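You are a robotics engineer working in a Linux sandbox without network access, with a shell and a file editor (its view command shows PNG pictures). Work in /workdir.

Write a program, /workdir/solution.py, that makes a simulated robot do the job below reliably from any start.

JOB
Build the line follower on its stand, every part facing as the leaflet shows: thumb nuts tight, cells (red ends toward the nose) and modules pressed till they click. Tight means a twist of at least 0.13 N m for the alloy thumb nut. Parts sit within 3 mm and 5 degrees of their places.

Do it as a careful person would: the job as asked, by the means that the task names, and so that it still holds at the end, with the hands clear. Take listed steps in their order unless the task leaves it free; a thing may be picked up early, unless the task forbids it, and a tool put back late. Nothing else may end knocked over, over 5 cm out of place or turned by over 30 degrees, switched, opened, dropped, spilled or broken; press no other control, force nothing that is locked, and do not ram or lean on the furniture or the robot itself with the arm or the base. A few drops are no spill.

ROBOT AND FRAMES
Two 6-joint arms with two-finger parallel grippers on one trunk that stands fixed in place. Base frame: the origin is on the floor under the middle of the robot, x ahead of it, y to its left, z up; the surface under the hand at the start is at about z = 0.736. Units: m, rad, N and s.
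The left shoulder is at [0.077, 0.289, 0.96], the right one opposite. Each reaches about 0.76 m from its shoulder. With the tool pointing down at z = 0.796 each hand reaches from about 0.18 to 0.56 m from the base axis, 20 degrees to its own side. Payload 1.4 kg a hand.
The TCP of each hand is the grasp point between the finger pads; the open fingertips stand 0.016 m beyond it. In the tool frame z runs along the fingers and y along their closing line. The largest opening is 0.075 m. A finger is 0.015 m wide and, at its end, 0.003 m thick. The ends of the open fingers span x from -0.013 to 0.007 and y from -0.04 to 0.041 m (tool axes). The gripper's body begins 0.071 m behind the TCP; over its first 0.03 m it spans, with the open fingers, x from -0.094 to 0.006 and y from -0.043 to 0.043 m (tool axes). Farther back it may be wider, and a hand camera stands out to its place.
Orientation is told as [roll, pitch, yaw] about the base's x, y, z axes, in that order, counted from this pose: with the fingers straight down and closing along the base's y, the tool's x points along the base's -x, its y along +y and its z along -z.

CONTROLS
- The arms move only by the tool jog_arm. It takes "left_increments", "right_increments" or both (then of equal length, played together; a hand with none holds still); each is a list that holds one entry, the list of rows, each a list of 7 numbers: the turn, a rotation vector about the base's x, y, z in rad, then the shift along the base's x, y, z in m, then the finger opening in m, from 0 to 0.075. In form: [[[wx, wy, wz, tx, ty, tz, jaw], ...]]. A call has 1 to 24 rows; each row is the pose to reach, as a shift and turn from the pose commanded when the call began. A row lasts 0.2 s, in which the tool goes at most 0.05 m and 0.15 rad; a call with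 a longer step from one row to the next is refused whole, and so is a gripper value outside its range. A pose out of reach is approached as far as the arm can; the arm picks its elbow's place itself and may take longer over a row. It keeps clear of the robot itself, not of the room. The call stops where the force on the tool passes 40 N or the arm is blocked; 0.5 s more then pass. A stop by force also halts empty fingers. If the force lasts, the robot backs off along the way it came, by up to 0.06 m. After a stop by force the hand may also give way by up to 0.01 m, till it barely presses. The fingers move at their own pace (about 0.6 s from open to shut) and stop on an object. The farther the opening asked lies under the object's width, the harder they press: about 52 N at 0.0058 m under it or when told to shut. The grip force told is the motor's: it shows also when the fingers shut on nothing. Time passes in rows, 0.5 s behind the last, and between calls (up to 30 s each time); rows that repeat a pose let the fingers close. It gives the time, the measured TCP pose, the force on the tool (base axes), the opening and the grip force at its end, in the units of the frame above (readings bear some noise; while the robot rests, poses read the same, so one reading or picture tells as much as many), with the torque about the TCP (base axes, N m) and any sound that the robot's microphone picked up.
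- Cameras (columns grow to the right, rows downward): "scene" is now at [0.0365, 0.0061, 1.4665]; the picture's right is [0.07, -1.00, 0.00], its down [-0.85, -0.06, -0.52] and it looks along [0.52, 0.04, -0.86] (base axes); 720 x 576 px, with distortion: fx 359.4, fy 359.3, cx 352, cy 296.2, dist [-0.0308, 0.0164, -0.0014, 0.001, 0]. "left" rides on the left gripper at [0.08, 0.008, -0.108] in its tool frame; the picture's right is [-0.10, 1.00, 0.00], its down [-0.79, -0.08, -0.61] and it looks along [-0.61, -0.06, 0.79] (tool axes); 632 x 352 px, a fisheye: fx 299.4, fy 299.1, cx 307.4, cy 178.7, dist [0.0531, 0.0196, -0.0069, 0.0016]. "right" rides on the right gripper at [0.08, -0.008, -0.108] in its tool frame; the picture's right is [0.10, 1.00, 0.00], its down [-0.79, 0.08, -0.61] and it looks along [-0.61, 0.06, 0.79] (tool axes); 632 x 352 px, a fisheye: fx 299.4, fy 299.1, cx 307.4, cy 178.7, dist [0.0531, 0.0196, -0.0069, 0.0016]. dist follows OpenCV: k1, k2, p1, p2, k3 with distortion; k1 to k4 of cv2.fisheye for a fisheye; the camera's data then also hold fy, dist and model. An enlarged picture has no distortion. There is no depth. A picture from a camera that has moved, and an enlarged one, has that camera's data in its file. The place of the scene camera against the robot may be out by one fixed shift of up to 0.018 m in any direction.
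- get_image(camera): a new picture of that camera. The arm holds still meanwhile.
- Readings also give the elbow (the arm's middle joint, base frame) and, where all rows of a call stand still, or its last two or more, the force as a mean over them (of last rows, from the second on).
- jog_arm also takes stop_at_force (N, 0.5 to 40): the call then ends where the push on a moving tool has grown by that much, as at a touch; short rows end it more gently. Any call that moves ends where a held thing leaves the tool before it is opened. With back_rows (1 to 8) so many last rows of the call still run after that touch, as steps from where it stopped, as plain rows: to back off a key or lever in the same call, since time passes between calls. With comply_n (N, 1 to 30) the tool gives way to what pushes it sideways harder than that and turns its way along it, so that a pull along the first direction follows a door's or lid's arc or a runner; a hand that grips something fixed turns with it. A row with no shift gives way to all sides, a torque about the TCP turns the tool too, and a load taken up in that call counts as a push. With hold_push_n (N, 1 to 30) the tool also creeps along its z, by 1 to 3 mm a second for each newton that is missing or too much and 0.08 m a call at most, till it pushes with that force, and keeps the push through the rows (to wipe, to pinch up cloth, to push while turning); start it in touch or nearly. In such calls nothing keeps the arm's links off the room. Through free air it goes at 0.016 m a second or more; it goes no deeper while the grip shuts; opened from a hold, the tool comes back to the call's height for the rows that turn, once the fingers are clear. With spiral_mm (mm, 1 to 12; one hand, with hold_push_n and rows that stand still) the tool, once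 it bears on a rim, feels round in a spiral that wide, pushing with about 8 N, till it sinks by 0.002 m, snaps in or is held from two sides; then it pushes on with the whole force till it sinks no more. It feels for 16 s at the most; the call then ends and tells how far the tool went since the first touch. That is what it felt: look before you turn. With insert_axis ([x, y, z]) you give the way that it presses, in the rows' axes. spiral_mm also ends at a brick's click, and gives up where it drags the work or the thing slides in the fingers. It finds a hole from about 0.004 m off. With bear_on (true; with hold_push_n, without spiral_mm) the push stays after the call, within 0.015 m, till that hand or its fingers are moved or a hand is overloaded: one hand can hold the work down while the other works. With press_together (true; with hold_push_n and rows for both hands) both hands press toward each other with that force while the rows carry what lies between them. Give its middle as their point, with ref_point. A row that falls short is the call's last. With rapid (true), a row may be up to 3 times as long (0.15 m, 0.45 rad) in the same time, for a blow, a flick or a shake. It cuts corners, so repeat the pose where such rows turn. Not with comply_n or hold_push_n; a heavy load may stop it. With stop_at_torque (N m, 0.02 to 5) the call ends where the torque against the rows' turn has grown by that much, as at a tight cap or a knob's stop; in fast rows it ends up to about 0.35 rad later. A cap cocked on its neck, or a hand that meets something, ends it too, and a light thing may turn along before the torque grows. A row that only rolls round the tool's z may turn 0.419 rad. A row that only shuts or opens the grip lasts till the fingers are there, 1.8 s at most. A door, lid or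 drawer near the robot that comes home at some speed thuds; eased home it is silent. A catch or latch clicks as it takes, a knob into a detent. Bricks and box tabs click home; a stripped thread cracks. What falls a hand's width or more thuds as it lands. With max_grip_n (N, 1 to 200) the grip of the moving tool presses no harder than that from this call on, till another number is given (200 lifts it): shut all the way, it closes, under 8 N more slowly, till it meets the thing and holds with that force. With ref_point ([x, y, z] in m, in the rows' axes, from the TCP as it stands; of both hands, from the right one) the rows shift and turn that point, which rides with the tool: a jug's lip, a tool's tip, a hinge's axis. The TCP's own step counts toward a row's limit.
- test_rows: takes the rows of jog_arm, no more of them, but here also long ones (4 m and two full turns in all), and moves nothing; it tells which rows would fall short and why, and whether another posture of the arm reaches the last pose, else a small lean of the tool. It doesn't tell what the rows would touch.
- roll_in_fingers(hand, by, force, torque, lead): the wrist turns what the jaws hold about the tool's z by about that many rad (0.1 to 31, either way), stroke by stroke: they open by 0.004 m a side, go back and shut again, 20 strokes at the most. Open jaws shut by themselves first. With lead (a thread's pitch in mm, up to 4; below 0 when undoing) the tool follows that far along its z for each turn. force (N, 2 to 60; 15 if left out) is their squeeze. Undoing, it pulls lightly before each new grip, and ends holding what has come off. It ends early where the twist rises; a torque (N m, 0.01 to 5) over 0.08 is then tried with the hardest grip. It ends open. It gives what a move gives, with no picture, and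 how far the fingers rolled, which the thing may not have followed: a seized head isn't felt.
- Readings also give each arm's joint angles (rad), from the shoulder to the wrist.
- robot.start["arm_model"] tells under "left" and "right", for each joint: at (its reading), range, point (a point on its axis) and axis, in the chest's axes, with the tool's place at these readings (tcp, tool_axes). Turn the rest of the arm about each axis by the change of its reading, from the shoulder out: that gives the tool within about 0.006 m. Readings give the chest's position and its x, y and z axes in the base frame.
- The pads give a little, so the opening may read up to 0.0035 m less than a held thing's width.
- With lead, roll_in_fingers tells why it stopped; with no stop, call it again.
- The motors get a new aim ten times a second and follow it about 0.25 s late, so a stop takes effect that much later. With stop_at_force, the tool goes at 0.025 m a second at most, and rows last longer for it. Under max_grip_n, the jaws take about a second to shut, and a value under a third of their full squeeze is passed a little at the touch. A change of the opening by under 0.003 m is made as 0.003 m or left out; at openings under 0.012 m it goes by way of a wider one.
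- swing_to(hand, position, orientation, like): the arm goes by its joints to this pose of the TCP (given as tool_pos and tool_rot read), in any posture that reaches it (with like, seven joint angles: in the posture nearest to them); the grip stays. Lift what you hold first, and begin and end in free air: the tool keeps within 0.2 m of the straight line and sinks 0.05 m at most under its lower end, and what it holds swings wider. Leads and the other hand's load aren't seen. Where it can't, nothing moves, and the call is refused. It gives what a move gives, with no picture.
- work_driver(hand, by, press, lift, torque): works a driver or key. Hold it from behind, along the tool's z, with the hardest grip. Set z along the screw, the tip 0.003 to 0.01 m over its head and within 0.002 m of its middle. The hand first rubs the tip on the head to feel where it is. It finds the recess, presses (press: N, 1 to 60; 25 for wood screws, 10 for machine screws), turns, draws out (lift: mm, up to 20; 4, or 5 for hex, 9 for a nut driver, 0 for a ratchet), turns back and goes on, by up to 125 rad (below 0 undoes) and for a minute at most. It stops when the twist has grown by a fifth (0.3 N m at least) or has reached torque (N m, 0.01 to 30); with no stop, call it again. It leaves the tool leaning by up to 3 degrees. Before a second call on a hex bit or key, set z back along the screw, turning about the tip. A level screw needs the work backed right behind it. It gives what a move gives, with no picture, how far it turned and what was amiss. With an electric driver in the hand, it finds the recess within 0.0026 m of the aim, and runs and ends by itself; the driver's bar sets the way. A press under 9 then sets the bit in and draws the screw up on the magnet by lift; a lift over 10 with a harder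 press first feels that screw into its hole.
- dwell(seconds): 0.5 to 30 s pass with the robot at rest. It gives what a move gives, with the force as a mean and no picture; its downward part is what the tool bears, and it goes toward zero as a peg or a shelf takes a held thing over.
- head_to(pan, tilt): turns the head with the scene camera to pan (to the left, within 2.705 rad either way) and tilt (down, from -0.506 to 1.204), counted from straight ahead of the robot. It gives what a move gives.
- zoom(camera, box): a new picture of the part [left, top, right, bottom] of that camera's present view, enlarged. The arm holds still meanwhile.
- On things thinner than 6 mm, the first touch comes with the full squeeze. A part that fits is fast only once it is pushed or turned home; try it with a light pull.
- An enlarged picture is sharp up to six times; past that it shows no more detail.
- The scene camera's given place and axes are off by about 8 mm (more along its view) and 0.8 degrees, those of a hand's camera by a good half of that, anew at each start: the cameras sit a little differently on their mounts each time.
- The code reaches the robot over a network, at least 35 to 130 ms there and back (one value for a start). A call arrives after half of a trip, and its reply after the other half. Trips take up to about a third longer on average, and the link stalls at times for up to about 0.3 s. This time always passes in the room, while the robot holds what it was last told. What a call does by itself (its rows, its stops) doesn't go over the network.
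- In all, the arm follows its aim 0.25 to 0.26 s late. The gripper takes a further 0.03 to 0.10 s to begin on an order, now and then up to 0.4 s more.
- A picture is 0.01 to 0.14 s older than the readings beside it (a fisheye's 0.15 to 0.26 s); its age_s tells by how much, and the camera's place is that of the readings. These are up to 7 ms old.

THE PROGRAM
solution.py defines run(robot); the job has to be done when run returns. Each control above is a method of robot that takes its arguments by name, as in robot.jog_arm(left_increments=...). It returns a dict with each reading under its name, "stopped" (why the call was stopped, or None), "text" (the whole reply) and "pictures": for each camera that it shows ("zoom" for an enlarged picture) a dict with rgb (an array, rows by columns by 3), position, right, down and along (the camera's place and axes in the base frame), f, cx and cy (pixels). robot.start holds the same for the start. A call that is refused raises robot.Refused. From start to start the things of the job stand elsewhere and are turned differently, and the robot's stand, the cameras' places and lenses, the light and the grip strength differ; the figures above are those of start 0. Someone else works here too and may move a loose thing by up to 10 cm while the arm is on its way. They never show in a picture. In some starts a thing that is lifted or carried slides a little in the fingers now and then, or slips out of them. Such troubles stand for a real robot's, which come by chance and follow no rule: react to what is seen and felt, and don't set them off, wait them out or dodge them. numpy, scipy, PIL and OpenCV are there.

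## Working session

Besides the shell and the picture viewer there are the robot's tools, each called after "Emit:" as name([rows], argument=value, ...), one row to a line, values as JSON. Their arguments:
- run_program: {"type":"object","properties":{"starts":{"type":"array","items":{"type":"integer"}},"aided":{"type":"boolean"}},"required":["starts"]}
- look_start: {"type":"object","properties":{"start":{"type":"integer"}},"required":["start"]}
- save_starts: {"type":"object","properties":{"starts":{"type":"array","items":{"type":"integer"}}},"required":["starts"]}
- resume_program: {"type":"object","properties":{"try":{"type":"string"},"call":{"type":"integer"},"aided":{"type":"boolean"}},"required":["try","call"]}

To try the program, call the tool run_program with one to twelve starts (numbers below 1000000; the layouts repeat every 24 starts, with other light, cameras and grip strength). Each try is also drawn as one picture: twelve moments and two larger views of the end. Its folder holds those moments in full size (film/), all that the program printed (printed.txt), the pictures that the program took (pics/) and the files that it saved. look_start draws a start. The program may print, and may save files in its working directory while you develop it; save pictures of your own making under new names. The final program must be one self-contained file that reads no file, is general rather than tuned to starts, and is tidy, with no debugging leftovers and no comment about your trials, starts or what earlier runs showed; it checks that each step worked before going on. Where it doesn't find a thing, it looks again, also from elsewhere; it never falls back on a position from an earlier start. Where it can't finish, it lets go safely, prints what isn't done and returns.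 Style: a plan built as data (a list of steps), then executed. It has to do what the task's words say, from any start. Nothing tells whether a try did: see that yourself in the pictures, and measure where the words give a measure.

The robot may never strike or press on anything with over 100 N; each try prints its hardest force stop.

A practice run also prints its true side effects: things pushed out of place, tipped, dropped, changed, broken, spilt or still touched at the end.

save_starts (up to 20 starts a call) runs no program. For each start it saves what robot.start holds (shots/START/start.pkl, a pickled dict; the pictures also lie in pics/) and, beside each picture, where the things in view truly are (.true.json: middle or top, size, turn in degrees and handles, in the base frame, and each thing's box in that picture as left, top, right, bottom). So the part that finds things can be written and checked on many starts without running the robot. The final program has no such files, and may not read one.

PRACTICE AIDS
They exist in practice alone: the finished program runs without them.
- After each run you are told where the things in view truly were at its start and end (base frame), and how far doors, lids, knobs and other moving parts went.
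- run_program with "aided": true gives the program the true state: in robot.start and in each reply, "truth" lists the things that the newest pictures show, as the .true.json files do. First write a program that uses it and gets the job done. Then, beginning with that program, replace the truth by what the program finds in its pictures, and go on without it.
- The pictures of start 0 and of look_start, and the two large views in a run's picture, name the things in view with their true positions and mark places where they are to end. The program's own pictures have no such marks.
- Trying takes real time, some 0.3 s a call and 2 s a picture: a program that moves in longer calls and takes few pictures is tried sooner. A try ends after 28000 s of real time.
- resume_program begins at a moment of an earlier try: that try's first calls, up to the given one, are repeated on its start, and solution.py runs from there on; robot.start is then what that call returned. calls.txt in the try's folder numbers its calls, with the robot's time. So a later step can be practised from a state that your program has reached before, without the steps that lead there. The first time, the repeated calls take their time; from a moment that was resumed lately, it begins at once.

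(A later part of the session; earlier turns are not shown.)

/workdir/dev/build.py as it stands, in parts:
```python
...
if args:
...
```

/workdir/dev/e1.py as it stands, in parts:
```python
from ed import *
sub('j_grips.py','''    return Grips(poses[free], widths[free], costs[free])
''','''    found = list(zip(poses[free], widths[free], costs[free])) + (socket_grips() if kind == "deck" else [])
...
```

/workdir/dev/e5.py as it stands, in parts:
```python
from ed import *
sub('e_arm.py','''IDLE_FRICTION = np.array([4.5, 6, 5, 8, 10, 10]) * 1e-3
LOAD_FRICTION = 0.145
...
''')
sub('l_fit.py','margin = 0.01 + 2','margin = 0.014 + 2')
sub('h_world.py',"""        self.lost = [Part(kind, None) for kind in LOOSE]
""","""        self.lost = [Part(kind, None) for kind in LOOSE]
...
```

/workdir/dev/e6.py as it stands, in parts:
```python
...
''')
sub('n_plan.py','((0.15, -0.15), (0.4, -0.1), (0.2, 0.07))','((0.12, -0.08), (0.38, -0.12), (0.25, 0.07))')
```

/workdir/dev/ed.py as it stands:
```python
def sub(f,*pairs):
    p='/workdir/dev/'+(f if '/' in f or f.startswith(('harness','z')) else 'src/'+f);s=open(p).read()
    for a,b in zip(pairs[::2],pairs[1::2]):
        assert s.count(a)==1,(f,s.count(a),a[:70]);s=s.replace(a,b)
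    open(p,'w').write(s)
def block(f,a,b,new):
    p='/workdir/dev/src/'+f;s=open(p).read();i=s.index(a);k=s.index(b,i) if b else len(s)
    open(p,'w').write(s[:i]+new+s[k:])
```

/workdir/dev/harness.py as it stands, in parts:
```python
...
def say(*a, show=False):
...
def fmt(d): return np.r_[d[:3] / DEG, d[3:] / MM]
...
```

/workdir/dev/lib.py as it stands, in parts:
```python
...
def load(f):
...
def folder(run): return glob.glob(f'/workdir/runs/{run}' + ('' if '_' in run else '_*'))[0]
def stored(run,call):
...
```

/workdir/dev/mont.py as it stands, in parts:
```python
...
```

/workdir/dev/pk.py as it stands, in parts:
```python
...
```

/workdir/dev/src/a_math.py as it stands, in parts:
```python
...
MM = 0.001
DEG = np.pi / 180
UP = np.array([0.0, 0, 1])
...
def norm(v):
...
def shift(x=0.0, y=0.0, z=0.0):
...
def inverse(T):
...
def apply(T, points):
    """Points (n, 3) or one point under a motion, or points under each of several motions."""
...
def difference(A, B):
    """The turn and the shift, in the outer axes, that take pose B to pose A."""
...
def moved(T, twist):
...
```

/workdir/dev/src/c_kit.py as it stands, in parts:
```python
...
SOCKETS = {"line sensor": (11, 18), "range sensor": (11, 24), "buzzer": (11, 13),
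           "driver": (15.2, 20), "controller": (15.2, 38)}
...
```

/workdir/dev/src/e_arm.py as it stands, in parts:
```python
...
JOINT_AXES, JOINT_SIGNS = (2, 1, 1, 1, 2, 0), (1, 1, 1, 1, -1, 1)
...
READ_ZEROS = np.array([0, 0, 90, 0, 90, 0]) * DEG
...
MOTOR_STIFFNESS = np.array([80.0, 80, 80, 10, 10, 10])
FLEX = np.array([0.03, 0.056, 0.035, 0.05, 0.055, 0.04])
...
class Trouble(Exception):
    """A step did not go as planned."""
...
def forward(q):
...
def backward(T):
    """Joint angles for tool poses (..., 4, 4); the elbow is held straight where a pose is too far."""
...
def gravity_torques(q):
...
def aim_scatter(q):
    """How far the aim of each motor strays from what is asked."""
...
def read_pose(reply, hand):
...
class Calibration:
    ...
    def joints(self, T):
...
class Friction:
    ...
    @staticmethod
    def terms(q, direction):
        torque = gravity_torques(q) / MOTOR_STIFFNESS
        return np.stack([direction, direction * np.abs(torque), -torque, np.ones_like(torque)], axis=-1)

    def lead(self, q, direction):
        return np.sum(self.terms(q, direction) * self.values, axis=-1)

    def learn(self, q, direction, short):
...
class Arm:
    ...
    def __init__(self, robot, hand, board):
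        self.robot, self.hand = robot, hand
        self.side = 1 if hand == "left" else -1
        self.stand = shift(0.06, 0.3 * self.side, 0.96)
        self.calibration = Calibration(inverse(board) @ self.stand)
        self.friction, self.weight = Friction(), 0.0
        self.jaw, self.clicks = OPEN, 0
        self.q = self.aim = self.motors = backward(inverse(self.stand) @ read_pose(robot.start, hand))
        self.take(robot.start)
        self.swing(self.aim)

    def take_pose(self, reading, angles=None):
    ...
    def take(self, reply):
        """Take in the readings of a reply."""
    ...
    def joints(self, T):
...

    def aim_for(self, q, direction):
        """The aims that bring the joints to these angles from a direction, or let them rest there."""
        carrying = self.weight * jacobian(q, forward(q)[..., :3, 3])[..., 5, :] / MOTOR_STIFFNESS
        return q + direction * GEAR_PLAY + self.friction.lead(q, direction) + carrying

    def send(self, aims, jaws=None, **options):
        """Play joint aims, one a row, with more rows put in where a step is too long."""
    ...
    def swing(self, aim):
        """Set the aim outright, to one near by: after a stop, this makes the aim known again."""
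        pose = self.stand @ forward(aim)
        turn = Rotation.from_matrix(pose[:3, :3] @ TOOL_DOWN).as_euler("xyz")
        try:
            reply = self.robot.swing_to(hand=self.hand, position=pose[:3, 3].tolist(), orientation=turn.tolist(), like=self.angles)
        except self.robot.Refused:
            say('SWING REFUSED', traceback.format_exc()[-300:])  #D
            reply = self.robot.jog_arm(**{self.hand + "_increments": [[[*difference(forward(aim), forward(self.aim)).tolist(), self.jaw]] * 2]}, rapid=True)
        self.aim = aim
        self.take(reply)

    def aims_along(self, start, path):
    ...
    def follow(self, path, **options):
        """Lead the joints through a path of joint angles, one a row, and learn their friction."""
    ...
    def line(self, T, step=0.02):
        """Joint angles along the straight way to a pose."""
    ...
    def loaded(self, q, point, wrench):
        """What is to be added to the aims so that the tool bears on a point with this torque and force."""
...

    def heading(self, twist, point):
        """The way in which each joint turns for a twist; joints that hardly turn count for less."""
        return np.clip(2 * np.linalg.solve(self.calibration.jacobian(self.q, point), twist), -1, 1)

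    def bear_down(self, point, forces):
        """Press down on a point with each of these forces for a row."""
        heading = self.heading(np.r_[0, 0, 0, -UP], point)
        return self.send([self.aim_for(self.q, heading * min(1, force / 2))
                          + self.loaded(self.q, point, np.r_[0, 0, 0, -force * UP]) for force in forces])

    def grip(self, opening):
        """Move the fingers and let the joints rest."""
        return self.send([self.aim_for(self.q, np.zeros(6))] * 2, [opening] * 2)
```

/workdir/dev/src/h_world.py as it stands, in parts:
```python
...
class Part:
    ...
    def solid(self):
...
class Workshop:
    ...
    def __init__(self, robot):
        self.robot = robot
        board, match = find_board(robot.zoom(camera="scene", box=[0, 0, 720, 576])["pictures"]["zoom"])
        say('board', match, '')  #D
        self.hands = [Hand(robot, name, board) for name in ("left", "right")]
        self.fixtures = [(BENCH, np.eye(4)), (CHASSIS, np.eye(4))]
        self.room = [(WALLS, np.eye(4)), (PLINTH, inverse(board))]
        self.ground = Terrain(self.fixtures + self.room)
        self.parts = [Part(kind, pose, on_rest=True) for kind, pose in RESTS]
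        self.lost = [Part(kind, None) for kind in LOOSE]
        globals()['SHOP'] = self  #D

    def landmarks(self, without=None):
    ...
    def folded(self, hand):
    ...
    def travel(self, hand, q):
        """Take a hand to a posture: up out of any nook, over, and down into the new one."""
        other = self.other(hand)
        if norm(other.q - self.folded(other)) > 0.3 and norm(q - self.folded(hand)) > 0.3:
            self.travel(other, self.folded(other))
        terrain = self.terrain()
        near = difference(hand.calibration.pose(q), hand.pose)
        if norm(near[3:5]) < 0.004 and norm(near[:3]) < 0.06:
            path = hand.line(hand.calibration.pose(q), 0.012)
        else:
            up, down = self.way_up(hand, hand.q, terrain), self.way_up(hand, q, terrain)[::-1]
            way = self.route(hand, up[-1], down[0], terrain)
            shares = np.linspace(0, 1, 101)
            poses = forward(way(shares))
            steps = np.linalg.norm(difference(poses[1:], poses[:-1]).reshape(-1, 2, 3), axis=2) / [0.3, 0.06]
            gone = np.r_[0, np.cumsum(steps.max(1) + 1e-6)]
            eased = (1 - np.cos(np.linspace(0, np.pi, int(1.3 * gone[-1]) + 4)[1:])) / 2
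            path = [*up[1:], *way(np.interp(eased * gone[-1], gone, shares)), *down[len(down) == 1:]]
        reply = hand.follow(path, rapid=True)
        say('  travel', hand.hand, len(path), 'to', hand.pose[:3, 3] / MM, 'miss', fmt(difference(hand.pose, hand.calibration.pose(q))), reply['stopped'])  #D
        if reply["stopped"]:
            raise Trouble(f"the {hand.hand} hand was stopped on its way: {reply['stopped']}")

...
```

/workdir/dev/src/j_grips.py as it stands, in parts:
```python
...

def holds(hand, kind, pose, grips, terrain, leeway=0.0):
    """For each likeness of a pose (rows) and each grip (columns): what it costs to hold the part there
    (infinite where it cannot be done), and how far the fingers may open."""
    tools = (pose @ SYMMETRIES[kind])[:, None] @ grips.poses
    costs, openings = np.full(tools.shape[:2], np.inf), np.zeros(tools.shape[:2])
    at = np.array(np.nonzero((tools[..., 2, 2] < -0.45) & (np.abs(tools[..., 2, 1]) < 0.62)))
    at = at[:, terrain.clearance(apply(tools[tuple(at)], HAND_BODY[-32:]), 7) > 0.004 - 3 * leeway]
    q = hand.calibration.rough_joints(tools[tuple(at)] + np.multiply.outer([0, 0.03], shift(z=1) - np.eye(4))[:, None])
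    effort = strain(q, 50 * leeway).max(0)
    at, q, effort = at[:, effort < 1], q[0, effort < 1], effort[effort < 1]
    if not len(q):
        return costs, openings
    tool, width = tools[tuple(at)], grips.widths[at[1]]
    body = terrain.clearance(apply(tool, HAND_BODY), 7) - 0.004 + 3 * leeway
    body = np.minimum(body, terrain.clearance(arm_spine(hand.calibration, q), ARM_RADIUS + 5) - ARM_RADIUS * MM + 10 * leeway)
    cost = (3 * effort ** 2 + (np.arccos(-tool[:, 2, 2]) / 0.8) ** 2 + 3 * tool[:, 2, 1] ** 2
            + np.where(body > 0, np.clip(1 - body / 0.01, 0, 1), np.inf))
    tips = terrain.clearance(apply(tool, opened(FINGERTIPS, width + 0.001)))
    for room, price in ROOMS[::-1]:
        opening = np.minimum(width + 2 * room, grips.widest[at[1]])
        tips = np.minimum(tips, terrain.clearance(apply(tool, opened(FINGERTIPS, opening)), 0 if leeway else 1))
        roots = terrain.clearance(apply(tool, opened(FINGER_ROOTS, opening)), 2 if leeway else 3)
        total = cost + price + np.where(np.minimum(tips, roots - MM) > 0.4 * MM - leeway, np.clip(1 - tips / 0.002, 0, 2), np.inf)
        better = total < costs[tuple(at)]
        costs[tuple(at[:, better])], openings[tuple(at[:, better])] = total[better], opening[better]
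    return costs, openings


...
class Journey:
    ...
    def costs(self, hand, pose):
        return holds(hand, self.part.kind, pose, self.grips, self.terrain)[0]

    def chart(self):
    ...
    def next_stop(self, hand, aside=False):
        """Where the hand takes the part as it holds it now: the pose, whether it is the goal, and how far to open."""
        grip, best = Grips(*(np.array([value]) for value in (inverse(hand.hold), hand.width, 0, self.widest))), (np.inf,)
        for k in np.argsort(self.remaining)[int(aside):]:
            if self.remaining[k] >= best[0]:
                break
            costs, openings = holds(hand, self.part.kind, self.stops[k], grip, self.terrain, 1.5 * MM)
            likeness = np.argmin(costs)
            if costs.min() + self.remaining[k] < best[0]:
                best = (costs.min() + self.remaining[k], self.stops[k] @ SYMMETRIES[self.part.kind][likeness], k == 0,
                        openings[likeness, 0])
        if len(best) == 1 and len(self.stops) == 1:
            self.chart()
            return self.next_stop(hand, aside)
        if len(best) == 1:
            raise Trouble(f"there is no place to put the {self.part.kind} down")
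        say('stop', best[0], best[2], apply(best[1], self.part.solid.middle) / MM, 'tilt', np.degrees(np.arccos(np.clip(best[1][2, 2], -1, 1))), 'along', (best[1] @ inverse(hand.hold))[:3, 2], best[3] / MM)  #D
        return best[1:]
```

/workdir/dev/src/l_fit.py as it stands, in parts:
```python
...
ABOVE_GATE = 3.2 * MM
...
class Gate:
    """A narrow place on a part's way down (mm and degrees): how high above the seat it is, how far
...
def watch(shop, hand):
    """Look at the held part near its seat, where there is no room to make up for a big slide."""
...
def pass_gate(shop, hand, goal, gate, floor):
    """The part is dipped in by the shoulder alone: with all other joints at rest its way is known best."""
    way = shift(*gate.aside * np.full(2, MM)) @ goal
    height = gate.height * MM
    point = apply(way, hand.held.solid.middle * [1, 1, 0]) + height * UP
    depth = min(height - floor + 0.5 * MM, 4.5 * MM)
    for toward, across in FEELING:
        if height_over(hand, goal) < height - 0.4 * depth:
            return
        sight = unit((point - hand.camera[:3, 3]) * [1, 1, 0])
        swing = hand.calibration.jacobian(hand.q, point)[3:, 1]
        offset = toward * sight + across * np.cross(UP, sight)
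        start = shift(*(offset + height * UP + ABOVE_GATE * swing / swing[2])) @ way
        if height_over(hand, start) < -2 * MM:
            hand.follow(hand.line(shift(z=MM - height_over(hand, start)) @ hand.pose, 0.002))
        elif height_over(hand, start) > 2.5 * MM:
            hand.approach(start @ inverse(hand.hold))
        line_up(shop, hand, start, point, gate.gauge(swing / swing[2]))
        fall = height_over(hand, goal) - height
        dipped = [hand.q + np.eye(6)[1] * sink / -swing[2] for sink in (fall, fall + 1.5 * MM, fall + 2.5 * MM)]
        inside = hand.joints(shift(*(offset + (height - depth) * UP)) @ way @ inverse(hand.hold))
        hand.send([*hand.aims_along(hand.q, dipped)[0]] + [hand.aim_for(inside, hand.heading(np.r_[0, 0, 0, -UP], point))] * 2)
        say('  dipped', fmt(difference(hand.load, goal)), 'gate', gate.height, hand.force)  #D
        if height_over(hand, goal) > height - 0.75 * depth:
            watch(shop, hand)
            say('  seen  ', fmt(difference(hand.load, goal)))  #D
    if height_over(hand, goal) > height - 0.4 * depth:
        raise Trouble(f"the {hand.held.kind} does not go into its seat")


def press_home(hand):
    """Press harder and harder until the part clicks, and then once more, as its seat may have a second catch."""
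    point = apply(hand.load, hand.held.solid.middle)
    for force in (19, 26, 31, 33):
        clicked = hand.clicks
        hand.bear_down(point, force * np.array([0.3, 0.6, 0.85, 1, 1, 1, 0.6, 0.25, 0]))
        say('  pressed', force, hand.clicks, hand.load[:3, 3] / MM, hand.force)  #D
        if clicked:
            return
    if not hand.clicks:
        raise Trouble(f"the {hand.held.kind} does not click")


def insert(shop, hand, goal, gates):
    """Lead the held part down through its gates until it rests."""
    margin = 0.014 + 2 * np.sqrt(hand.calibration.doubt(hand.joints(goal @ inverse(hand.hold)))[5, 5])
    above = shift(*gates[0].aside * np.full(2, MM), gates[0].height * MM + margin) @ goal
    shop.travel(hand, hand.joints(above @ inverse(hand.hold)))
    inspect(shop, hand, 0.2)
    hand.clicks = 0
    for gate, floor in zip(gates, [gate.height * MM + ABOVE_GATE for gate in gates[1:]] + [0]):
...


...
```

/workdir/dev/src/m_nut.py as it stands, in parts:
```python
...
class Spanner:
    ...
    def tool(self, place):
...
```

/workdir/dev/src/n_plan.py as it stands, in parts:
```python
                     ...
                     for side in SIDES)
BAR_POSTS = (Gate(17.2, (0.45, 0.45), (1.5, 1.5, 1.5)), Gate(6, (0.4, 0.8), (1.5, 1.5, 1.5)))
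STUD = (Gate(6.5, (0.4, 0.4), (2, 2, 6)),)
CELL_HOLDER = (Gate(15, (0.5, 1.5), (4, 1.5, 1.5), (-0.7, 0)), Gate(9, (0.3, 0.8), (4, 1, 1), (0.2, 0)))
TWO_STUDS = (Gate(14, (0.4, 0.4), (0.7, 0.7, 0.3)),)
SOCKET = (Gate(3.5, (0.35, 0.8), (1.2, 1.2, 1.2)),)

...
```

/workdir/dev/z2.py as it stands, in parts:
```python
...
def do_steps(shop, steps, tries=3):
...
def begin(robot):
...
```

```bash
cd /workdir/dev; cat > w0.py <<'E'
from lib import *
run,first,hand_name,a,b=sys.argv[1],int(sys.argv[2]),sys.argv[3],int(sys.argv[4]),int(sys.argv[5])
L=pickle.load(open(folder(run)+'/log.pkl','rb'));side=1 if hand_name=='left' else -1
shop,_,p=stored(run,a);hand=shop.hands[side<0]
stand=shift(.06,.3*side,.96);signs = np.where(np.equal(JOINT_AXES, 1), 1, -side)
cmd=forward(hand.aim);np.set_printoptions(precision=1)
print(hand.q*1e3,'scatter',aim_scatter(hand.q)*1e3,'\nrest',hand.friction.lead(hand.q,np.zeros(6))*1e3,'lead',hand.friction.lead(hand.q,np.ones(6))*1e3,hand.friction.values.T*1e3)
last=hand.motors
for i in range(a+1,b+1):
    n,k,e,_=L[i-first]
    if n!='jog_arm' or hand_name+'_increments' not in k: continue
    cmd=moved(cmd,np.array(k[hand_name+'_increments'][0][-1][:6]))
    q=backward(inverse(stand)@read_pose(e,hand_name));told=(np.delete(e[hand_name+'_joint angles'],2)-READ_ZEROS)*signs
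    print(i,'pull',(backward(cmd)-last)*1e3,'moved',(q-last)*1e3,'left',(backward(cmd)-q)*1e3,'pose-told',(q-told)*1e3,e[hand_name+'_ft_force'],np.array(e[hand_name+'_wrist_torque'])*10);last=q
E
python w0.py 035 297 right 383 388;python w0.py 035 297 right 316 326
```

```text
[  104.5  1083.2  -588.8  1192.6  -731.9 -1553.1] scatter [1.2 3.8 7.2 5.5 1.6 2.8] 
rest [-0.3 -1.8 -3.5  1.4 -0.4  0.8] lead [ 8.5 31.3  9.5 13.6 12.6  9.1] [[  8.9   7.8   4.5   9.1   8.7   8. ]
 [145.  173.1 138.7 147.8 142.9 144.1]
 [ 35.   15.   47.3 -21.7  39.4  33.4]
 [ -0.3   0.4  -0.6   1.9   0.8   0.7]]
384 pull [   9.2  -44.6  172.1 -151.1    8.9   34.9] moved [  -3.2  -11.5  136.4 -125.6    2.5   14.1] left [ 12.4 -33.1  35.7 -25.5   6.4  20.9] pose-told [-0.6 -0.1 -1.6 -0.4  0.7 -0.9] [6.8, -0.5, -1.4] [-0.8  0.1  0.3]
385 pull [ -0.2  -0.2  -3.   30.5 -34.6 -13.4] moved [ -4.9  -0.6 -20.   38.3 -36.  -12.1] left [ 4.7  0.4 17.1 -7.8  1.3 -1.3] pose-told [ 0.5 -0.7  1.4 -1.1 -0.3  1. ] [-6.2, 0.5, 0.6] [-1.2 -0.4 -0.6]
386 pull [36.5 -1.1 -4.2  1.  64.1 35.1] moved [ 20.6  -0.5 -11.1   6.3  32.7  19.1] left [15.8 -0.5  6.9 -5.3 31.4 16. ] pose-told [ 0.1 -1.2  2.3 -1.8 -0.6  1.1] [-6.0, -0.7, -0.6] [ 0.7 -0.6  0.1]
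387 pull [-1.1 43.  -4.7  1.5 32.9 25.6] moved [ -5.7  23.8 -16.5   7.4   4.5   9.3] left [ 4.7 19.2 11.8 -5.9 28.3 16.3] pose-told [-0.6  0.6 -0.2  0.6  1.   0.4] [-6.2, 0.0, 1.6] [ 0.  -0.7  0.7]
388 pull [-15.9  -6.2  -2.2  26.8 -13.1 -26.6] moved [-21.6   0.  -24.6  41.  -14.5 -21. ] left [  5.7  -6.2  22.4 -14.2   1.4  -5.6] pose-told [-0.2  0.7 -1.9 -0.4  0.4  0.4] [-5.1, 1.2, 0.1] [-1.  -0.1 -0.3]
[ 839.2 1124.7 -766.   687.8  467.   543.2] scatter [1.  4.5 9.1 6.3 2.  2.1] 
rest [-1.4 -5.9 -4.1  2.5  0.6 -1.9] lead [ 6.3 28.  10.7 25.  13.3  8.6] [[  7.6   7.3   4.5  10.6  10.   10.3]
 [145.  165.1 138.7 157.8 145.  144.9]
 [ 35.   36.8  47.3 -12.5  35.   35.4]
 [ -1.4   0.   -0.6   1.5   0.   -1.9]]
317 pull [ -1.9  -4.8  -8.2   2.  -18.1  13. ] moved [ -1.2   3.   -7.4   7.7 -10.8   6.4] left [-0.8 -7.8 -0.8 -5.7 -7.2  6.6] pose-told [ 0.6  3.4 -6.9  5.1  0.1  0.8] [-3.6, -5.6, -1.7] [-0.3 -0.4  0. ]
318 pull [ -0.8  27.1   1.3 -31.8  18.  -19.5] moved [  0.1  -2.2   9.1 -22.5   5.4 -14.9] left [-0.8 29.2 -7.8 -9.3 12.6 -4.6] pose-told [-1.3 -0.8  2.2 -2.4  0.5 -0.1] [-1.3, -1.8, 2.4] [-0.1  1.  -0.1]
319 pull [-0.8 31.6 -7.7 32.1  1.3 16.6] moved [-0.9  4.  -0.4 16.5  0.4 10.8] left [ 0.1 27.6 -7.3 15.7  0.9  5.8] pose-told [-0.2  0.2  1.8 -1.   0.9  0.7] [-1.7, -2.2, 1.7] [ 0.1 -0.4  0.1]
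320 pull [  0.1  -7.9  -6.7 -24.7   1.5  -2.4] moved [  0.6   1.4  -1.  -11.4  -1.6   0.2] left [ -0.6  -9.4  -5.7 -13.3   3.   -2.5] pose-told [ 0.4  1.7 -2.2  1.6  0.4  0.9] [3.6, 4.8, 0.2] [-0.9  0.4  0. ]
321 pull [ 14.3  -7.6  -3.1  -0.6  28.6 -19.4] moved [  5.5  -1.   14.3  -8.5  10.3 -13.6] left [  8.8  -6.6 -17.4   7.9  18.3  -5.7] pose-told [-1.1  0.7  0.2  0.2 -1.4  1.3] [2.2, 1.8, -1.0] [0.8 0.6 0.1]
322 pull [ -3.  -46.   -4.8  -0.1 -13.3  15.5] moved [-2.4 -2.4 -2.   3.9 -4.3  7. ] left [ -0.6 -43.6  -2.8  -3.9  -9.1   8.5] pose-told [ 0.5  1.3 -1.9  2.  -0.7 -0.7] [1.1, 0.4, -2.4] [ 0.1 -0.6  0.5]
323 pull [ -0.6 -45.6  -3.3  -1.  -10.   12.3] moved [  0.3 -18.1   1.9   1.1  -3.    4.4] left [ -0.9 -27.5  -5.2  -2.1  -7.    7.9] pose-told [ 0.8  0.2 -2.   1.1  0.3  1.7] [3.8, 5.1, -2.1] [-1.  -0.1  0.3]
324 pull [-0.9 41.3 -3.8 -0.7 18.8 11. ] moved [-1.1  9.6  5.9 -0.8  6.9  2. ] left [ 0.2 31.6 -9.7  0.1 11.8  9. ] pose-told [-0.3 -0.2 -0.1  0.3  0.3  0.7] [0.2, 0.2, 1.9] [-0.4  0.9  0.5]
325 pull [  0.5  49.3   6.1 -32.   -0.3  -4.2] moved [  0.6  30.6  -3.5 -17.4   3.2   0.4] left [ -0.1  18.7   9.6 -14.5  -3.5  -4.5] pose-told [ 0.3  2.4 -3.6  1.9 -0.5  1.1] [-3.1, -3.9, 1.3] [-0.4  0.3 -0.3]
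326 pull [  0.9  24.5  26.  -43.2 -15.6 -13.7] moved [  0.3   1.3  12.3 -23.   -2.   -5. ] left [  0.6  23.2  13.7 -20.2 -13.5  -8.7] pose-told [ 0.6 -1.3  1.7 -2.1 -0.5 -0.9] [1.0, 0.8, 3.5] [2.7 0.5 0.4]
```

```bash
cd /workdir/dev; cat > p1.py <<'E'
from ed import *
sub('e_arm.py','''        self.take(robot.start)
        self.swing(self.aim)
''','''        self.take(robot.start)
''','''after a stop, this makes the aim known again."""''','''after a stop of either hand, this makes the aim known again."""''')
sub('h_world.py','''            self.travel(other, self.folded(other))
''','''            self.travel(other, self.folded(other))
        if self.working is not hand:
            self.working = hand
            hand.swing(hand.aim)
''','''        globals()['SHOP'] = self  #D
''','''        self.working = None
        globals()['SHOP'] = self  #D
''')
E
python p1.py; cat > z3.py <<'E'
def experiment(robot):
    shop = begin(robot); shop.working = None
    do_steps(shop, range(8, 15), 1)
E
python build.py z2.py z3.py ../runs/035_start12/cp_0379_after7.pkl
```

```text
resume 035_start12 379
```

Emit:
resume_program(try="035_start12", call=379, aided=true)

```text
start 12: the program ran to its end; ended at 926 s after 143 calls; force stops 0; side effects: none; picture: runs/036_start12/film.png
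truly, at the start (base frame, m): drive unit middle [0.47, 0.47, 0.778], turned -82.0 degrees; drive unit middle [0.484, 0.371, 0.778], turned -82.0 degrees; clamp bar middle [0.422, 0.541, 0.761], turned -82.0 degrees; upper deck middle [0.598, -0.106, 0.762], turned -82.0 degrees; lithium cell middle [0.395, 0.635, 0.743], turned 73.0 degrees; line sensor middle [0.446, -0.031, 0.753], turned -82.0 degrees; lithium cell middle [0.587, 0.363, 0.755], turned 76.0 degrees; line sensor middle [0.651, -0.199, 0.753], turned -152.0 degrees; alloy thumb nut middle [0.594, 0.145, 0.752], turned -96.0 degrees; alloy thumb nut middle [0.513, -0.158, 0.752], turned -167.0 degrees; alloy thumb nut middle [0.367, -0.098, 0.74], turned -113.0 degrees; controller board middle [0.412, -0.262, 0.749], turned -88.0 degrees; driver module middle [0.569, -0.238, 0.755], turned -52.0 degrees; buzzer module middle [0.556, -0.177, 0.755], turned -75.0 degrees; range sensor middle [0.483, -0.277, 0.754], turned -78.0 degrees
truly, at the end (base frame, m): drive unit middle [0.552, 0.046, 0.782], turned 97.0 degrees; drive unit middle [0.471, 0.035, 0.782], turned -82.0 degrees; clamp bar middle [0.511, 0.041, 0.797], turned -82.0 degrees; upper deck middle [0.498, 0.142, 0.804], turned -82.0 degrees; lithium cell middle [0.515, 0.144, 0.781], turned -83.0 degrees; line sensor middle [0.446, -0.031, 0.753], turned -82.0 degrees; lithium cell middle [0.481, 0.14, 0.781], turned -83.0 degrees; line sensor middle [0.651, -0.199, 0.753], turned -152.0 degrees; alloy thumb nut middle [0.49, 0.201, 0.809], turned -96.0 degrees; alloy thumb nut middle [0.506, 0.083, 0.809], turned 84.0 degrees; alloy thumb nut middle [0.511, 0.041, 0.806], turned 87.0 degrees; driver module middle [0.292, 0.107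, 0.743], turned -22.0 degrees; buzzer module middle [0.494, 0.173, 0.815], turned -81.0 degrees; robot chassis middle [0.496, 0.154, 0.783], turned -82.0 degrees; robot board middle [0.61, 0.169, 0.754], turned -82.0 degrees
TROUBLE 10 the driver does not click
calls 522 sim 926 real 420
```

```bash
cd /workdir/dev; ./L 036 150 | grep -v " look\| held\|nudge\|stroke 1[34]\|travel"
```

```text
[379 665s] === STEP 8 rear nut on the deck
[379 665s] start thumb nut 3.2 right width 17.8 33.8 along [-0.64 0.02 -0.77] tip [-2.45 0. 5.53] 1
[385 674s] study [310.96 -25.89 6.22] [('thum', 0, 250, 239, 0.97), ('thum', 0, 250, 239, 0.97)]
[385 674s] found off by [-0. -0.01 -0.25 -0.47 -0.14 -0.05]
[386 676s] at grip [0.06 -0.18 0.25 -0.73 1.1 -1.41]
[390 681s] settled [-0.3 0.66 0.45 0.1 -0.91 0.21] [-0.48 -2.05 -0.11]
[391 683s] gripped 16.6 of 17.8 58.1
[393 684s] stop 0.79 True [72. 0. 63.] tilt 0.0 along [-0. 0.65 -0.76] 33.8
[397 690s] line up [-0.05 -0.21 -0.54 0.44 0.1 -1.37] [-0.02 -0.1 -0.09 0.59 0.93 -0.69]
[397 690s] lined [-0.02 -0.1 -0.09 0.59 0.93 -0.69]
[398 693s] dipped [0.14 -0.04 0.36 -0.46 1.64 0.77] gate 6.5 [-2.97 2.46 5.94]
[398 693s] down [0.14 -0.04 0.36 -0.46 1.64 0.77] [-2.97 2.46 5.94]
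[401 695s] located thumb nut 0.97 [-0.24 -0.06 0. -0.22 -0.39 -0.05]
[401 695s] spanner left 16 7 along [-0.17 0.04 -0.98] tip [0.11 -0.03 2.4] 28.8
[416 763s] stroke 8.5 0.11 gap 16.0 twist 0.06 [0.98 -2.54 3.16]
[417 766s] stroke 0.04 0.11 gap 16.6 twist -0.04 [4.31 -1.65 1.7]
[418 769s] SOUND stopped in row 10 (left hand): the torque grew by the amount asked; the commanded pose is now the measured one
[419 770s] stroke 4.08 0.0 gap 16.4 twist 0.08 [0.48 -1.09 1.87]
[420 772s] stroke 6.91 0.0 gap 16.0 twist 0.28 [-0.79 -1.73 1.12]
[421 773s] stroke 7.07 0.0 gap 16.0 twist 0.35 [-0.79 -1.34 1.36]
[422 774s] stroke 7.23 0.0 gap 16.0 twist 0.38 [-0.92 -1.8 1.44]
[423 775s] stroke 7.39 0.0 gap 16.0 twist 0.39 [-0.99 -1.65 1.37]
[425 779s] stroke 7.05 0.0 gap 15.6 twist -0.09 [0.52 1.43 3.6]
[426 780s] stroke 7.21 0.0 gap 15.6 twist 0.38 [0.97 1.34 3.78]
[427 781s] stroke 7.36 0.0 gap 15.6 twist 0.43 [1.16 1.22 3.6]
[428 782s] stroke 7.49 0.0 gap 15.6 twist 0.42 [1.18 1.26 3.58]
[432 785s] located thumb nut 0.89 [0.11 0.18 0.04 -0.34 0.35 -0.14]
[432 785s] TRUTH thumb [-47.8 0.4 63.5] y-14 t0 thumb [71.3 -0. 63.5] y165 t0 thumb [113.6 -0.9 60.5] y168 t0 chass [-0.4 -0.1 37.5] y0 t0
[432 785s] done 8 120 s 53 calls
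[432 785s] === STEP 9 buzzer
[432 785s] start buzzer 6.4 right width 16.0 32.0 along [-0.04 0.34 -0.94] tip [0. 0.77 4.26] 109
[437 796s] study [336.17 14.41 9.16] [('buzz', 0, 405, 258, 0.69), ('buzz', 0, 405, 258, 0.69), ('buzz', 0, 426, 300, 0.68), ('buzz', 0, 403, 258, 0.7
[437 796s] strips 0.0 0.3
[437 796s] found off by [-0.08 -0.03 0.02 -0.09 -0.01 -0.]
[438 798s] at grip [-0.38 -0.04 0.29 -1.22 -0.98 -2.27]
[442 803s] settled [-0.87 -0.42 0.17 -0.14 -1.61 0.66] [0.1 -0.82 0.39]
[443 804s] gripped 15.0 of 16.0 34.9
[445 805s] stop 5.28 False [20. -210. -2.9] tilt 0.0 along [-0.29 0.17 -0.94] 32.0
[448 812s] put down [-0.12 -0.07 -0.22 -1.54 -0.18 0.41] [4.37 -4.58 2.29]
[450 814s] start buzzer 1.09 left width 16.0 32.0 along [0. 0. -1.] tip [-1. 0. 4.3] 109
[455 823s] study [18.45 -210.16 -2.9] [('buzz', 0, 372, 274, 0.79), ('buzz', 0, 372, 274, 0.79), ('buzz', 0, 372, 274, 0.79), ('buzz', 0, 349, 255, 0.
[455 823s] strips -0.01 0.0
[455 823s] found off by [-0.02 0.03 -0.3 -0.19 0.87 -0.02]
[456 826s] at grip [-0.11 -0.23 0.12 0.38 0.59 1.17]
[457 827s] settled [-0.17 -0.17 0.12 0.04 0.27 0.8] [-1.42 -0.93 2.]
[458 828s] gripped 15.0 of 16.0 46.2
[460 829s] stop 0.0 True [-19.78 0.85 68.39] tilt 0.46 along [0.01 -0.01 -1.] 32.0
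[465 836s] line up [0.97 -0.26 0.47 0.71 2.16 2.33] [0.81 -0.22 0.39 0.87 1.81 1.16]
[469 841s] lined [-0.06 -0.09 -0.66 -0.27 -0.96 -0.33]
[470 842s] dipped [-0.45 0.4 0.76 0.02 0.74 0.67] gate 3.5 [3.87 4.74 7.79]
[471 842s] seen [-0.47 0.69 0.61 -0.06 -0.04 0.66]
[471 842s] down [-0.47 0.69 0.61 -0.06 -0.04 0.66] [3.87 4.74 7.79]
[472 846s] SOUND heard: snap None
[472 846s] pressed 19 1 [-20.07 0.32 59.06] [-2.43 -3.22 -1.1]
[473 848s] pressed 26 1 [-20.06 0.35 58.86] [-2.39 -5.24 -0.9]
[476 850s] located buzzer 0.79 [0.48 0.78 0.83 0.32 -0.09 -0.74]
[476 850s] TRUTH buzze [-19.5 0.5 69.5] y0 t0 chass [-0.4 -0.1 37.5] y0 t0
[476 850s] done 9 65 s 44 calls
[476 850s] === STEP 10 driver
[476 850s] start driver 4.08 right width 20.0 36.0 along [-0.38 0.66 -0.64] tip [0. 1.27 6.93] 1
[481 858s] study [398.15 18.28 9.1] [('driv', 0, 502, 351, 0.8), ('driv', 0, 502, 351, 0.8), ('driv', 0, 502, 352, 0.8), ('driv', 0, 496, 354, 0.51)]
[481 858s] found off by [-0.11 -0.15 -0.03 -0.08 0.53 -0.07]
[482 862s] at grip [0.73 -0.22 -0.23 2.09 2.65 0.42]
[485 865s] settled [-0.04 0.45 -0.09 0.18 0.03 0.56] [-0.46 0.26 2.4]
[486 867s] gripped 18.6 of 20.0 58.0
[488 868s] stop 1.47 True [9.22 0.81 68.27] tilt 0.46 along [0. 0.76 -0.65] 30.0
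[492 874s] line up [-0.12 -0.09 0.04 -0.95 -0.67 0.37] [-0.1 -0.07 0.04 -2.54 -0.92 0.18]
[498 882s] lined [-0.48 -0.1 -0.84 -0.39 -0.79 0.35]
[499 884s] dipped [0.96 0.22 0.36 0.3 2.54 3.71] gate 3.5 [6.78 -8. 4.08]
[500 884s] seen [1.02 0.38 0.07 0.36 2.69 3.9]
[504 888s] line up [0.14 -0.62 -0.09 -1.18 1.86 3.48] [0.11 -0.52 -0.08 -1.6 1.48 1.74]
[512 899s] lined [-0.2 -0.94 -0.04 1.8 0.41 -0.03]
[513 900s] dipped [0.45 1.03 -0.13 -1.14 1.51 0.4] gate 3.5 [6.11 -6.1 3.78]
[513 900s] down [0.45 1.03 -0.13 -1.14 1.51 0.4] [6.11 -6.1 3.78]
[514 904s] pressed 19 0 [9.71 3.71 58.43] [2.91 -3.38 1.29]
[515 907s] pressed 26 0 [10.07 4.19 58.36] [0.52 -0.67 1.]
[516 912s] pressed 31 0 [9.9 5.19 58.49] [-1.37 -0.53 0.8]
[517 916s] pressed 33 0 [9.9 5.54 58.2] [-1.31 0.77 1.]
[517 916s] TROUBLE 10 the driver does not click
[517 916s] stop 6.27 False [20. -210. -3.] tilt 0.0 along [-0.66 0.38 -0.65] 36.0
[520 924s] put down [0.18 0.4 0.16 -2.36 0.88 0.17] [-0.15 -0.48 2.2]
```

```bash
cd /workdir/dev; cat > p1.py <<'E'
from ed import *
block('e_arm.py','    def heading(','    def grip(','''    def bear_down(self, point, forces):
        """Press down on a point with each of these forces for a row; the motors also have to wind up their gears."""
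        loads = np.outer(forces, self.loaded(self.q, point, np.r_[0, 0, 0, -UP]))
        return self.send(list(self.aim_for(self.q, np.clip(loads / 0.03, -1, 1), loads) + FLEX * loads))

''')
sub('e_arm.py','''    def terms(q, direction):
        torque = gravity_torques(q) / MOTOR_STIFFNESS
        return np.stack([direction, direction * np.abs(torque), -torque, np.ones_like(torque)], axis=-1)

    def lead(self, q, direction):
        return np.sum(self.terms(q, direction) * self.values, axis=-1)
''','''    def terms(q, direction, load=0.0):
        torque = gravity_torques(q) / MOTOR_STIFFNESS
        return np.stack(np.broadcast_arrays(direction, direction * np.abs(load - torque), -torque, 1), axis=-1)

    def lead(self, q, direction, load=0.0):
        return np.sum(self.terms(q, direction, load) * self.values, axis=-1)
''','def aim_for(self, q, direction):','def aim_for(self, q, direction, load=0.0):','self.friction.lead(q, direction) + carrying','self.friction.lead(q, direction, load) + carrying + load')
sub('l_fit.py','''for sink in (fall, fall + 1.5 * MM, fall + 2.5 * MM)]
        inside = hand.joints(shift(*(offset + (height - depth) * UP)) @ way @ inverse(hand.hold))
        hand.send([*hand.aims_along(hand.q, dipped)[0]] + [hand.aim_for(inside, hand.heading(np.r_[0, 0, 0, -UP], point))] * 2)
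''','''for sink in fall + depth * np.array([0, 0.45, 1, 1])]
        hand.send(list(hand.aim_for(np.array(dipped), np.eye(6)[1])))
''')
block('l_fit.py','def press_home(','def insert(','''def press_home(shop, hand, goal, gate):
    """Press harder and harder until the part clicks, and then once more, as its seat may have a second catch."""
    for force in (19, 26, 30, 32, 32):
        clicked = hand.clicks
        hand.bear_down(apply(hand.load, hand.held.solid.middle), force * np.array([0.3, 0.6, 0.85, 1, 1, 1, 0.6, 0.25, 0]))
        say('  pressed', force, hand.clicks, fmt(difference(hand.load, goal)), hand.force)  #D
        if clicked:
            return
        if not hand.clicks:
            watch(shop, hand)
            miss = difference(hand.load, goal)
            say('  seen  ', fmt(miss))  #D
            if norm(miss[3:5]) > 1.5 * MM or norm(miss[:3]) > 4 * DEG:
                hand.follow(hand.line(shift(z=gate.height * MM + ABOVE_GATE - miss[5]) @ hand.pose, 0.002))
                pass_gate(shop, hand, goal, gate, 0)
    if not hand.clicks:
        raise Trouble(f"the {hand.held.kind} does not click")


''')
sub('n_plan.py','press_home(hand)','press_home(shop, hand, pose, step.gates[-1])','(1.2, 1.2, 1.2)),)','(1.2, 1.2, 1.2), (0, 0.6)),)',
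'Gate(17.2, (0.45, 0.45)','Gate(17.2, (0.6, 0.6)','Gate(6, (0.4, 0.8)','Gate(6, (0.6, 1)','(0.4, 0.4), (2, 2, 6)','(0.55, 0.55), (2, 2, 3)','(0.4, 0.4), (0.7, 0.7, 0.3)','(0.7, 0.7), (1.5, 0.8, 0.45)','(0.35, 0.8)','(0.45, 0.7)','Gate(9, (0.3, 0.8)','Gate(9, (0.4, 0.9)','Gate(15, (0.5, 1.5)','Gate(15, (0.6, 1.5)')
sub('j_grips.py','terrain, leeway=0.0):','terrain, leeway=0.0, care=1):',
'''(infinite where it cannot be done), and how far the fingers may open."""''','''(infinite where it cannot be done), and how far the fingers may open. Care puts more weight on an easy posture."""''',
'cost = (3 * effort ** 2 + (np.arccos(-tool[:, 2, 2]) / 0.8) ** 2 + 3','cost = (care * (3 * effort ** 2 + (np.arccos(-tool[:, 2, 2]) / 0.8) ** 2) + 3',
'''        return holds(hand, self.part.kind, pose, self.grips, self.terrain)[0]
''','''        return holds(hand, self.part.kind, pose, self.grips, self.terrain, 0, self.care(pose))[0]

    def care(self, pose):
        """An upright hand on a bent arm is steadiest, which counts at the goal, and most where a part is to be pressed."""
        return 1 if pose is not self.stops[0] else 7 if self.part.kind in SOCKETS else 3 if self.part.kind == "cell" else 1.5
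''','grip, self.terrain, 1.5 * MM)','grip, self.terrain, 1.5 * MM, self.care(self.stops[k]))')
E
python p1.py; cat > z3.py <<'E'
def experiment(robot):
    do_steps(begin(robot), range(10, 15), 1)
E
python build.py z2.py z3.py ../runs/036_start12/cp_0476_after9.pkl
```

```text
resume 036_start12 476
```

Emit:
resume_program(try="036_start12", call=476, aided=true)

```text
start 12: the program ran to its end; ended at 1139 s after 183 calls; force stops 0; side effects: none; picture: runs/037_start12/film.png
truly, at the start (base frame, m): drive unit middle [0.47, 0.47, 0.778], turned -82.0 degrees; drive unit middle [0.484, 0.371, 0.778], turned -82.0 degrees; clamp bar middle [0.422, 0.541, 0.761], turned -82.0 degrees; upper deck middle [0.598, -0.106, 0.762], turned -82.0 degrees; lithium cell middle [0.395, 0.635, 0.743], turned 73.0 degrees; line sensor middle [0.446, -0.031, 0.753], turned -82.0 degrees; lithium cell middle [0.587, 0.363, 0.755], turned 76.0 degrees; line sensor middle [0.651, -0.199, 0.753], turned -152.0 degrees; alloy thumb nut middle [0.594, 0.145, 0.752], turned -96.0 degrees; alloy thumb nut middle [0.513, -0.158, 0.752], turned -167.0 degrees; alloy thumb nut middle [0.367, -0.098, 0.74], turned -113.0 degrees; controller board middle [0.412, -0.262, 0.749], turned -88.0 degrees; driver module middle [0.569, -0.238, 0.755], turned -52.0 degrees; buzzer module middle [0.556, -0.177, 0.755], turned -75.0 degrees; range sensor middle [0.483, -0.277, 0.754], turned -78.0 degrees
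truly, at the end (base frame, m): drive unit middle [0.552, 0.046, 0.782], turned 98.0 degrees; drive unit middle [0.471, 0.034, 0.782], turned -82.0 degrees; clamp bar middle [0.511, 0.04, 0.797], turned -82.0 degrees; upper deck middle [0.498, 0.142, 0.804], turned -82.0 degrees; line sensor middle [0.509, 0.27, 0.78], turned 98.0 degrees; lithium cell middle [0.48, 0.139, 0.781], turned -82.0 degrees; line sensor middle [0.451, 0.262, 0.78], turned -82.0 degrees; alloy thumb nut middle [0.489, 0.201, 0.809], turned -96.0 degrees; alloy thumb nut middle [0.506, 0.082, 0.809], turned 84.0 degrees; alloy thumb nut middle [0.512, 0.041, 0.806], turned 87.0 degrees; controller board middle [0.501, 0.113, 0.812], turned -82.0 degrees; driver module middle [0.498, 0.144, 0.814], turned -82.0 degrees; buzzer module middle [0.494, 0.173, 0.815], turned -81.0 degrees; range sensor middle [0.485, 0.231, 0.788], turned -82.0 degrees; robot chassis middle [0.496, 0.153, 0.783], turned -82.0 degrees; robot board middle [0.61, 0.169, 0.754], turned -82.0 degrees
calls 659 sim 1139 real 351
```

```bash
cd /workdir/dev; ./L 037 130 | grep -v " look\| held\|nudge\|travel\|study\|found off\|at grip\|line up\|SOUND\|down \["
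python - <<'E'
import cv2
im=cv2.imread('/workdir/runs/037_start12/film.png');h=im.shape[0];cv2.imwrite('/workdir/pics/m1.png',im[int(h*.6):])
E
```

```text
[476 851s] === STEP 10 driver
[476 851s] start driver 6.41 right width 20.0 36.0 along [-0.17 0.3 -0.94] tip [0. 0.77 4.26] 253
[486 868s] settled [0.17 0.03 0.04 0.37 0.73 2.87] [-0.77 -3.02 1.91]
[487 870s] gripped 18.6 of 20.0 58.5
[489 871s] slide search 0.59 83.08 0.6 83.75 [-0. -0.02 -0. -0.03 0. 0.04]
[489 871s] stop 5.29 False [20. -210. -3.] tilt 0.0 along [-0.3 0.18 -0.94] 36.0
[494 880s] start driver 1.09 left width 28.0 44.0 along [0. 0. -1.] tip [-1. 0. 4.3] 253
[501 893s] settled [-0.03 -0.04 -0.1 0.21 -0.1 0.51] [-1.05 -1.18 1.7]
[502 894s] gripped 27.0 of 28.0 58.2
[504 896s] stop 0.0 True [9.22 0.81 68.27] tilt 0.46 along [0.01 -0.01 -1.] 44.0
[510 904s] lined [0.13 -0.91 -0.09 0.35 -0.58 0.]
[511 906s] dipped [-0.84 1.52 0.1 -0.62 0.2 1.24] gate 3.5 [-1.01 -1.69 2.5]
[512 906s] seen [-0.95 1.11 0.2 -0.15 -0.4 0.84]
[513 909s] pressed 19 1 [-0.77 1.15 0.31 -0.28 0.06 -0.24] [-1.98 -2.87 0.]
[514 911s] pressed 26 1 [-0.62 1.14 0.31 -0.42 0.28 -0.43] [2.45 1. 1.19]
[517 913s] located driver 0.83 [0.4 0.94 0.26 0.21 -0.09 -0.3]
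[517 913s] TRUTH drive [9.8 0.5 68.5] y0 t0 chass [-0.4 -0.1 37.5] y0 t0
[517 913s] done 10 63 s 41 calls
[517 913s] === STEP 11 controller
[517 913s] start controller 6.6 right width 18.0 34.0 along [-0.01 0.17 -0.98] tip [0. -2.65 4.94] 145
[522 922s] start controller 6.55 right width 18.0 34.0 along [0. -0.01 -1.] tip [0. -2.65 4.94] 145
[530 935s] settled [0.4 -0.05 -0.18 0.02 0.94 -2.25] [0.31 2.58 -2.4]
[531 936s] gripped 17.2 of 18.0 45.4
[533 937s] slide search 0.29 1.47 0.41 34.7 [0.1 -4.63 -0.28 -1.96 -0.04 2.78]
[533 937s] stop 5.91 False [20. -190. -5.2] tilt 0.0 along [-0.34 -0.19 -0.92] 34.0
[538 947s] start controller 1.65 left width 18.0 34.0 along [0.15 0.09 -0.98] tip [0. -0.12 4.2] 145
[545 960s] settled [0.04 0.01 -0.11 -0.6 0.49 0.63] [0.92 1. -3.1]
[546 961s] gripped 17.0 of 18.0 42.2
[548 962s] stop 0.39 True [40.22 0.25 66.07] tilt 0.46 along [-0. 0.19 -0.98] 34.0
[556 973s] lined [-0.34 0.19 -0.14 -0.24 -0.5 -0.45]
[557 974s] dipped [-0.27 0.17 0.18 -0.06 0.68 0.41] gate 3.5 [-4.52 -5.47 1.31]
[558 977s] pressed 19 1 [-0.35 0.21 0.18 0.06 0.9 -0.78] [-1.73 -0.89 0.11]
[559 979s] pressed 26 1 [-0.3 0.18 0.21 0.09 0.91 -0.75] [1.67 2.81 1.1]
[562 982s] located controller 0.82 [-1.32 -0.1 0.06 0.29 0.4 -0.7]
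[562 982s] TRUTH contr [40.1 0.3 66.5] y0 t0 chass [-0.4 -0.1 37.5] y0 t0
[562 982s] done 11 68 s 45 calls
[562 982s] === STEP 12 range sensor
[562 982s] start range sensor 7.01 right width 45.0 61.0 along [0.65 0.06 -0.76] tip [0.71 0. 12.02] 145
[570 999s] settled [-0.12 0.2 0.16 -0.52 0.84 0.2] [-0.47 -0.55 -0.1]
[571 1000s] gripped 44.0 of 45.0 58.4
[573 1002s] stop 5.63 False [20. -220. 3.45] tilt 0.0 along [-0.66 0.38 -0.65] 61.0
[578 1011s] start range sensor 0.46 left width 45.0 61.0 along [0. 0. -1.] tip [4.9 0. 7.5] 145
[584 1023s] settled [-0.1 -0.15 -0.17 0.26 -0.81 -0.06] [-0.25 0.33 2.8]
[585 1024s] gripped 43.8 of 45.0 56.9
[587 1026s] stop 0.0 True [-78.2 0. 41.95] tilt 0.0 along [-0. -0. -1.] 61.0
[593 1035s] lined [-0.12 -0.5 -0.11 0.24 -0.08 -0.09]
[594 1036s] dipped [-0.68 0.79 0.14 -0.36 -0.51 0.44] gate 3.5 [0.27 -2.66 2.09]
[595 1038s] pressed 19 1 [-0.71 0.89 0.14 -0.73 -0.63 -0.58] [-1.26 -5.08 -1.91]
[596 1041s] pressed 26 1 [-0.68 0.89 0.14 -0.71 -0.53 -0.85] [-1.11 -3.99 -0.1]
[599 1043s] located range sensor 0.89 [0.06 -0.12 0.03 -0.63 0.25 -0.38]
[599 1043s] TRUTH range [-78. 0.6 42.5] y0 t0 chass [-0.4 -0.1 37.5] y0 t0
[599 1043s] done 12 62 s 37 calls
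[599 1043s] === STEP 13 far line sensor
[599 1043s] start line sensor 1.51 left width 24.0 40.0 along [0.17 -0. -0.98] tip [0.12 0. 4.2] 1
[605 1054s] settled [0.02 0.04 -0.2 -0.57 -0.43 -0.04] [0.48 0.54 1.8]
[606 1055s] gripped 22.8 of 24.0 57.6
[608 1057s] slide search 0.59 78.47 0.58 78.56 [-0.02 -0.17 -0.01 0.36 0.05 -0.61]
[608 1057s] stop 0.37 True [-114.1 29. 33.55] tilt 0.0 along [-0.18 -0. -0.98] 40.0
[612 1065s] slide search 0.38 24.72 0.47 43.62 [-0. -0.04 -0.02 0.19 0.04 -0.36]
[613 1067s] lined [-0.26 0.47 0.08 0.19 0.09 -0.79]
[614 1068s] dipped [-0.78 -0.22 -0.1 -0.94 -1.21 0.02] gate 3.5 [-1.52 -2.53 2.2]
[615 1071s] pressed 19 0 [-0.79 -0.2 -0.1 -0.94 -0.93 -0.5] [0.15 1.09 1.6]
[616 1071s] seen [-0.92 -0.33 -0.03 -1.4 -0.24 -0.26]
[617 1074s] pressed 26 1 [-0.86 -0.34 -0.03 -1.38 -0.05 -1.6] [-0.44 2.88 0.81]
[618 1076s] pressed 30 1 [-0.8 -0.36 -0.03 -1.35 0.05 -1.8] [-0.41 0.65 2.6]
[621 1078s] located line sensor 0.68 [-0.16 -0.03 -0.11 -0.72 0.18 -0.79]
[621 1078s] TRUTH line [-113.5 28.8 34.5] y180 t0 chass [0.6 -0.3 37.5] y0 t0
[621 1078s] done 13 35 s 22 calls
[621 1078s] === STEP 14 near line sensor
[621 1078s] start line sensor 7.59 right width 24.0 40.0 along [-0.22 0.6 -0.77] tip [2.45 -0. 4.83] 145
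[628 1093s] settled [0.11 -0.21 0.07 0.9 0.82 -0.59] [-1.04 -5.81 0.61]
[629 1094s] gripped 23.0 of 24.0 58.1
[631 1095s] stop 6.03 False [20. -210. -4.95] tilt 0.0 along [-0.56 0.33 -0.76] 40.0
[636 1105s] start line sensor 1.09 left width 16.0 32.0 along [0. 0. -1.] tip [0. 1. 4.3] 145
[642 1116s] settled [-0.32 -0.11 0.19 0.45 -0.47 -0.77] [-1.45 -1.23 3.1]
[643 1117s] gripped 15.0 of 16.0 41.5
[645 1118s] stop 0.0 True [-114.1 -29. 33.55] tilt 0.0 along [0. -0.01 -1.] 32.0
[651 1127s] lined [-0.27 0.17 -0.11 0.44 0.64 -0.32]
[652 1128s] dipped [-0.53 -0.03 0.13 -0.31 -0.48 -0.19] gate 3.5 [-1.66 -5.24 2.89]
[653 1131s] pressed 19 0 [-0.58 -0.02 0.13 -0.23 -0.23 -0.38] [-0.67 -0.52 0.9]
[654 1131s] seen [-0.46 -0.07 -0.11 -0.09 0.45 -0.53]
[655 1134s] pressed 26 1 [-0.37 -0.09 -0.11 0.06 1.14 -1.73] [0.61 2.34 1.7]
[656 1136s] pressed 30 1 [-0.34 -0.09 -0.11 0.12 1.39 -1.91] [0.13 -0.63 1.7]
[659 1139s] located line sensor 0.76 [0.21 -0.05 0.57 -0.31 0.63 -1.64]
[659 1139s] TRUTH line [-113.5 28.8 34.5] y180 t0 line [-113.6 -29.8 34.5] y0 t0 chass [0.6 -0.3 37.5] y0 t0
[659 1139s] done 14 60 s 38 calls
```

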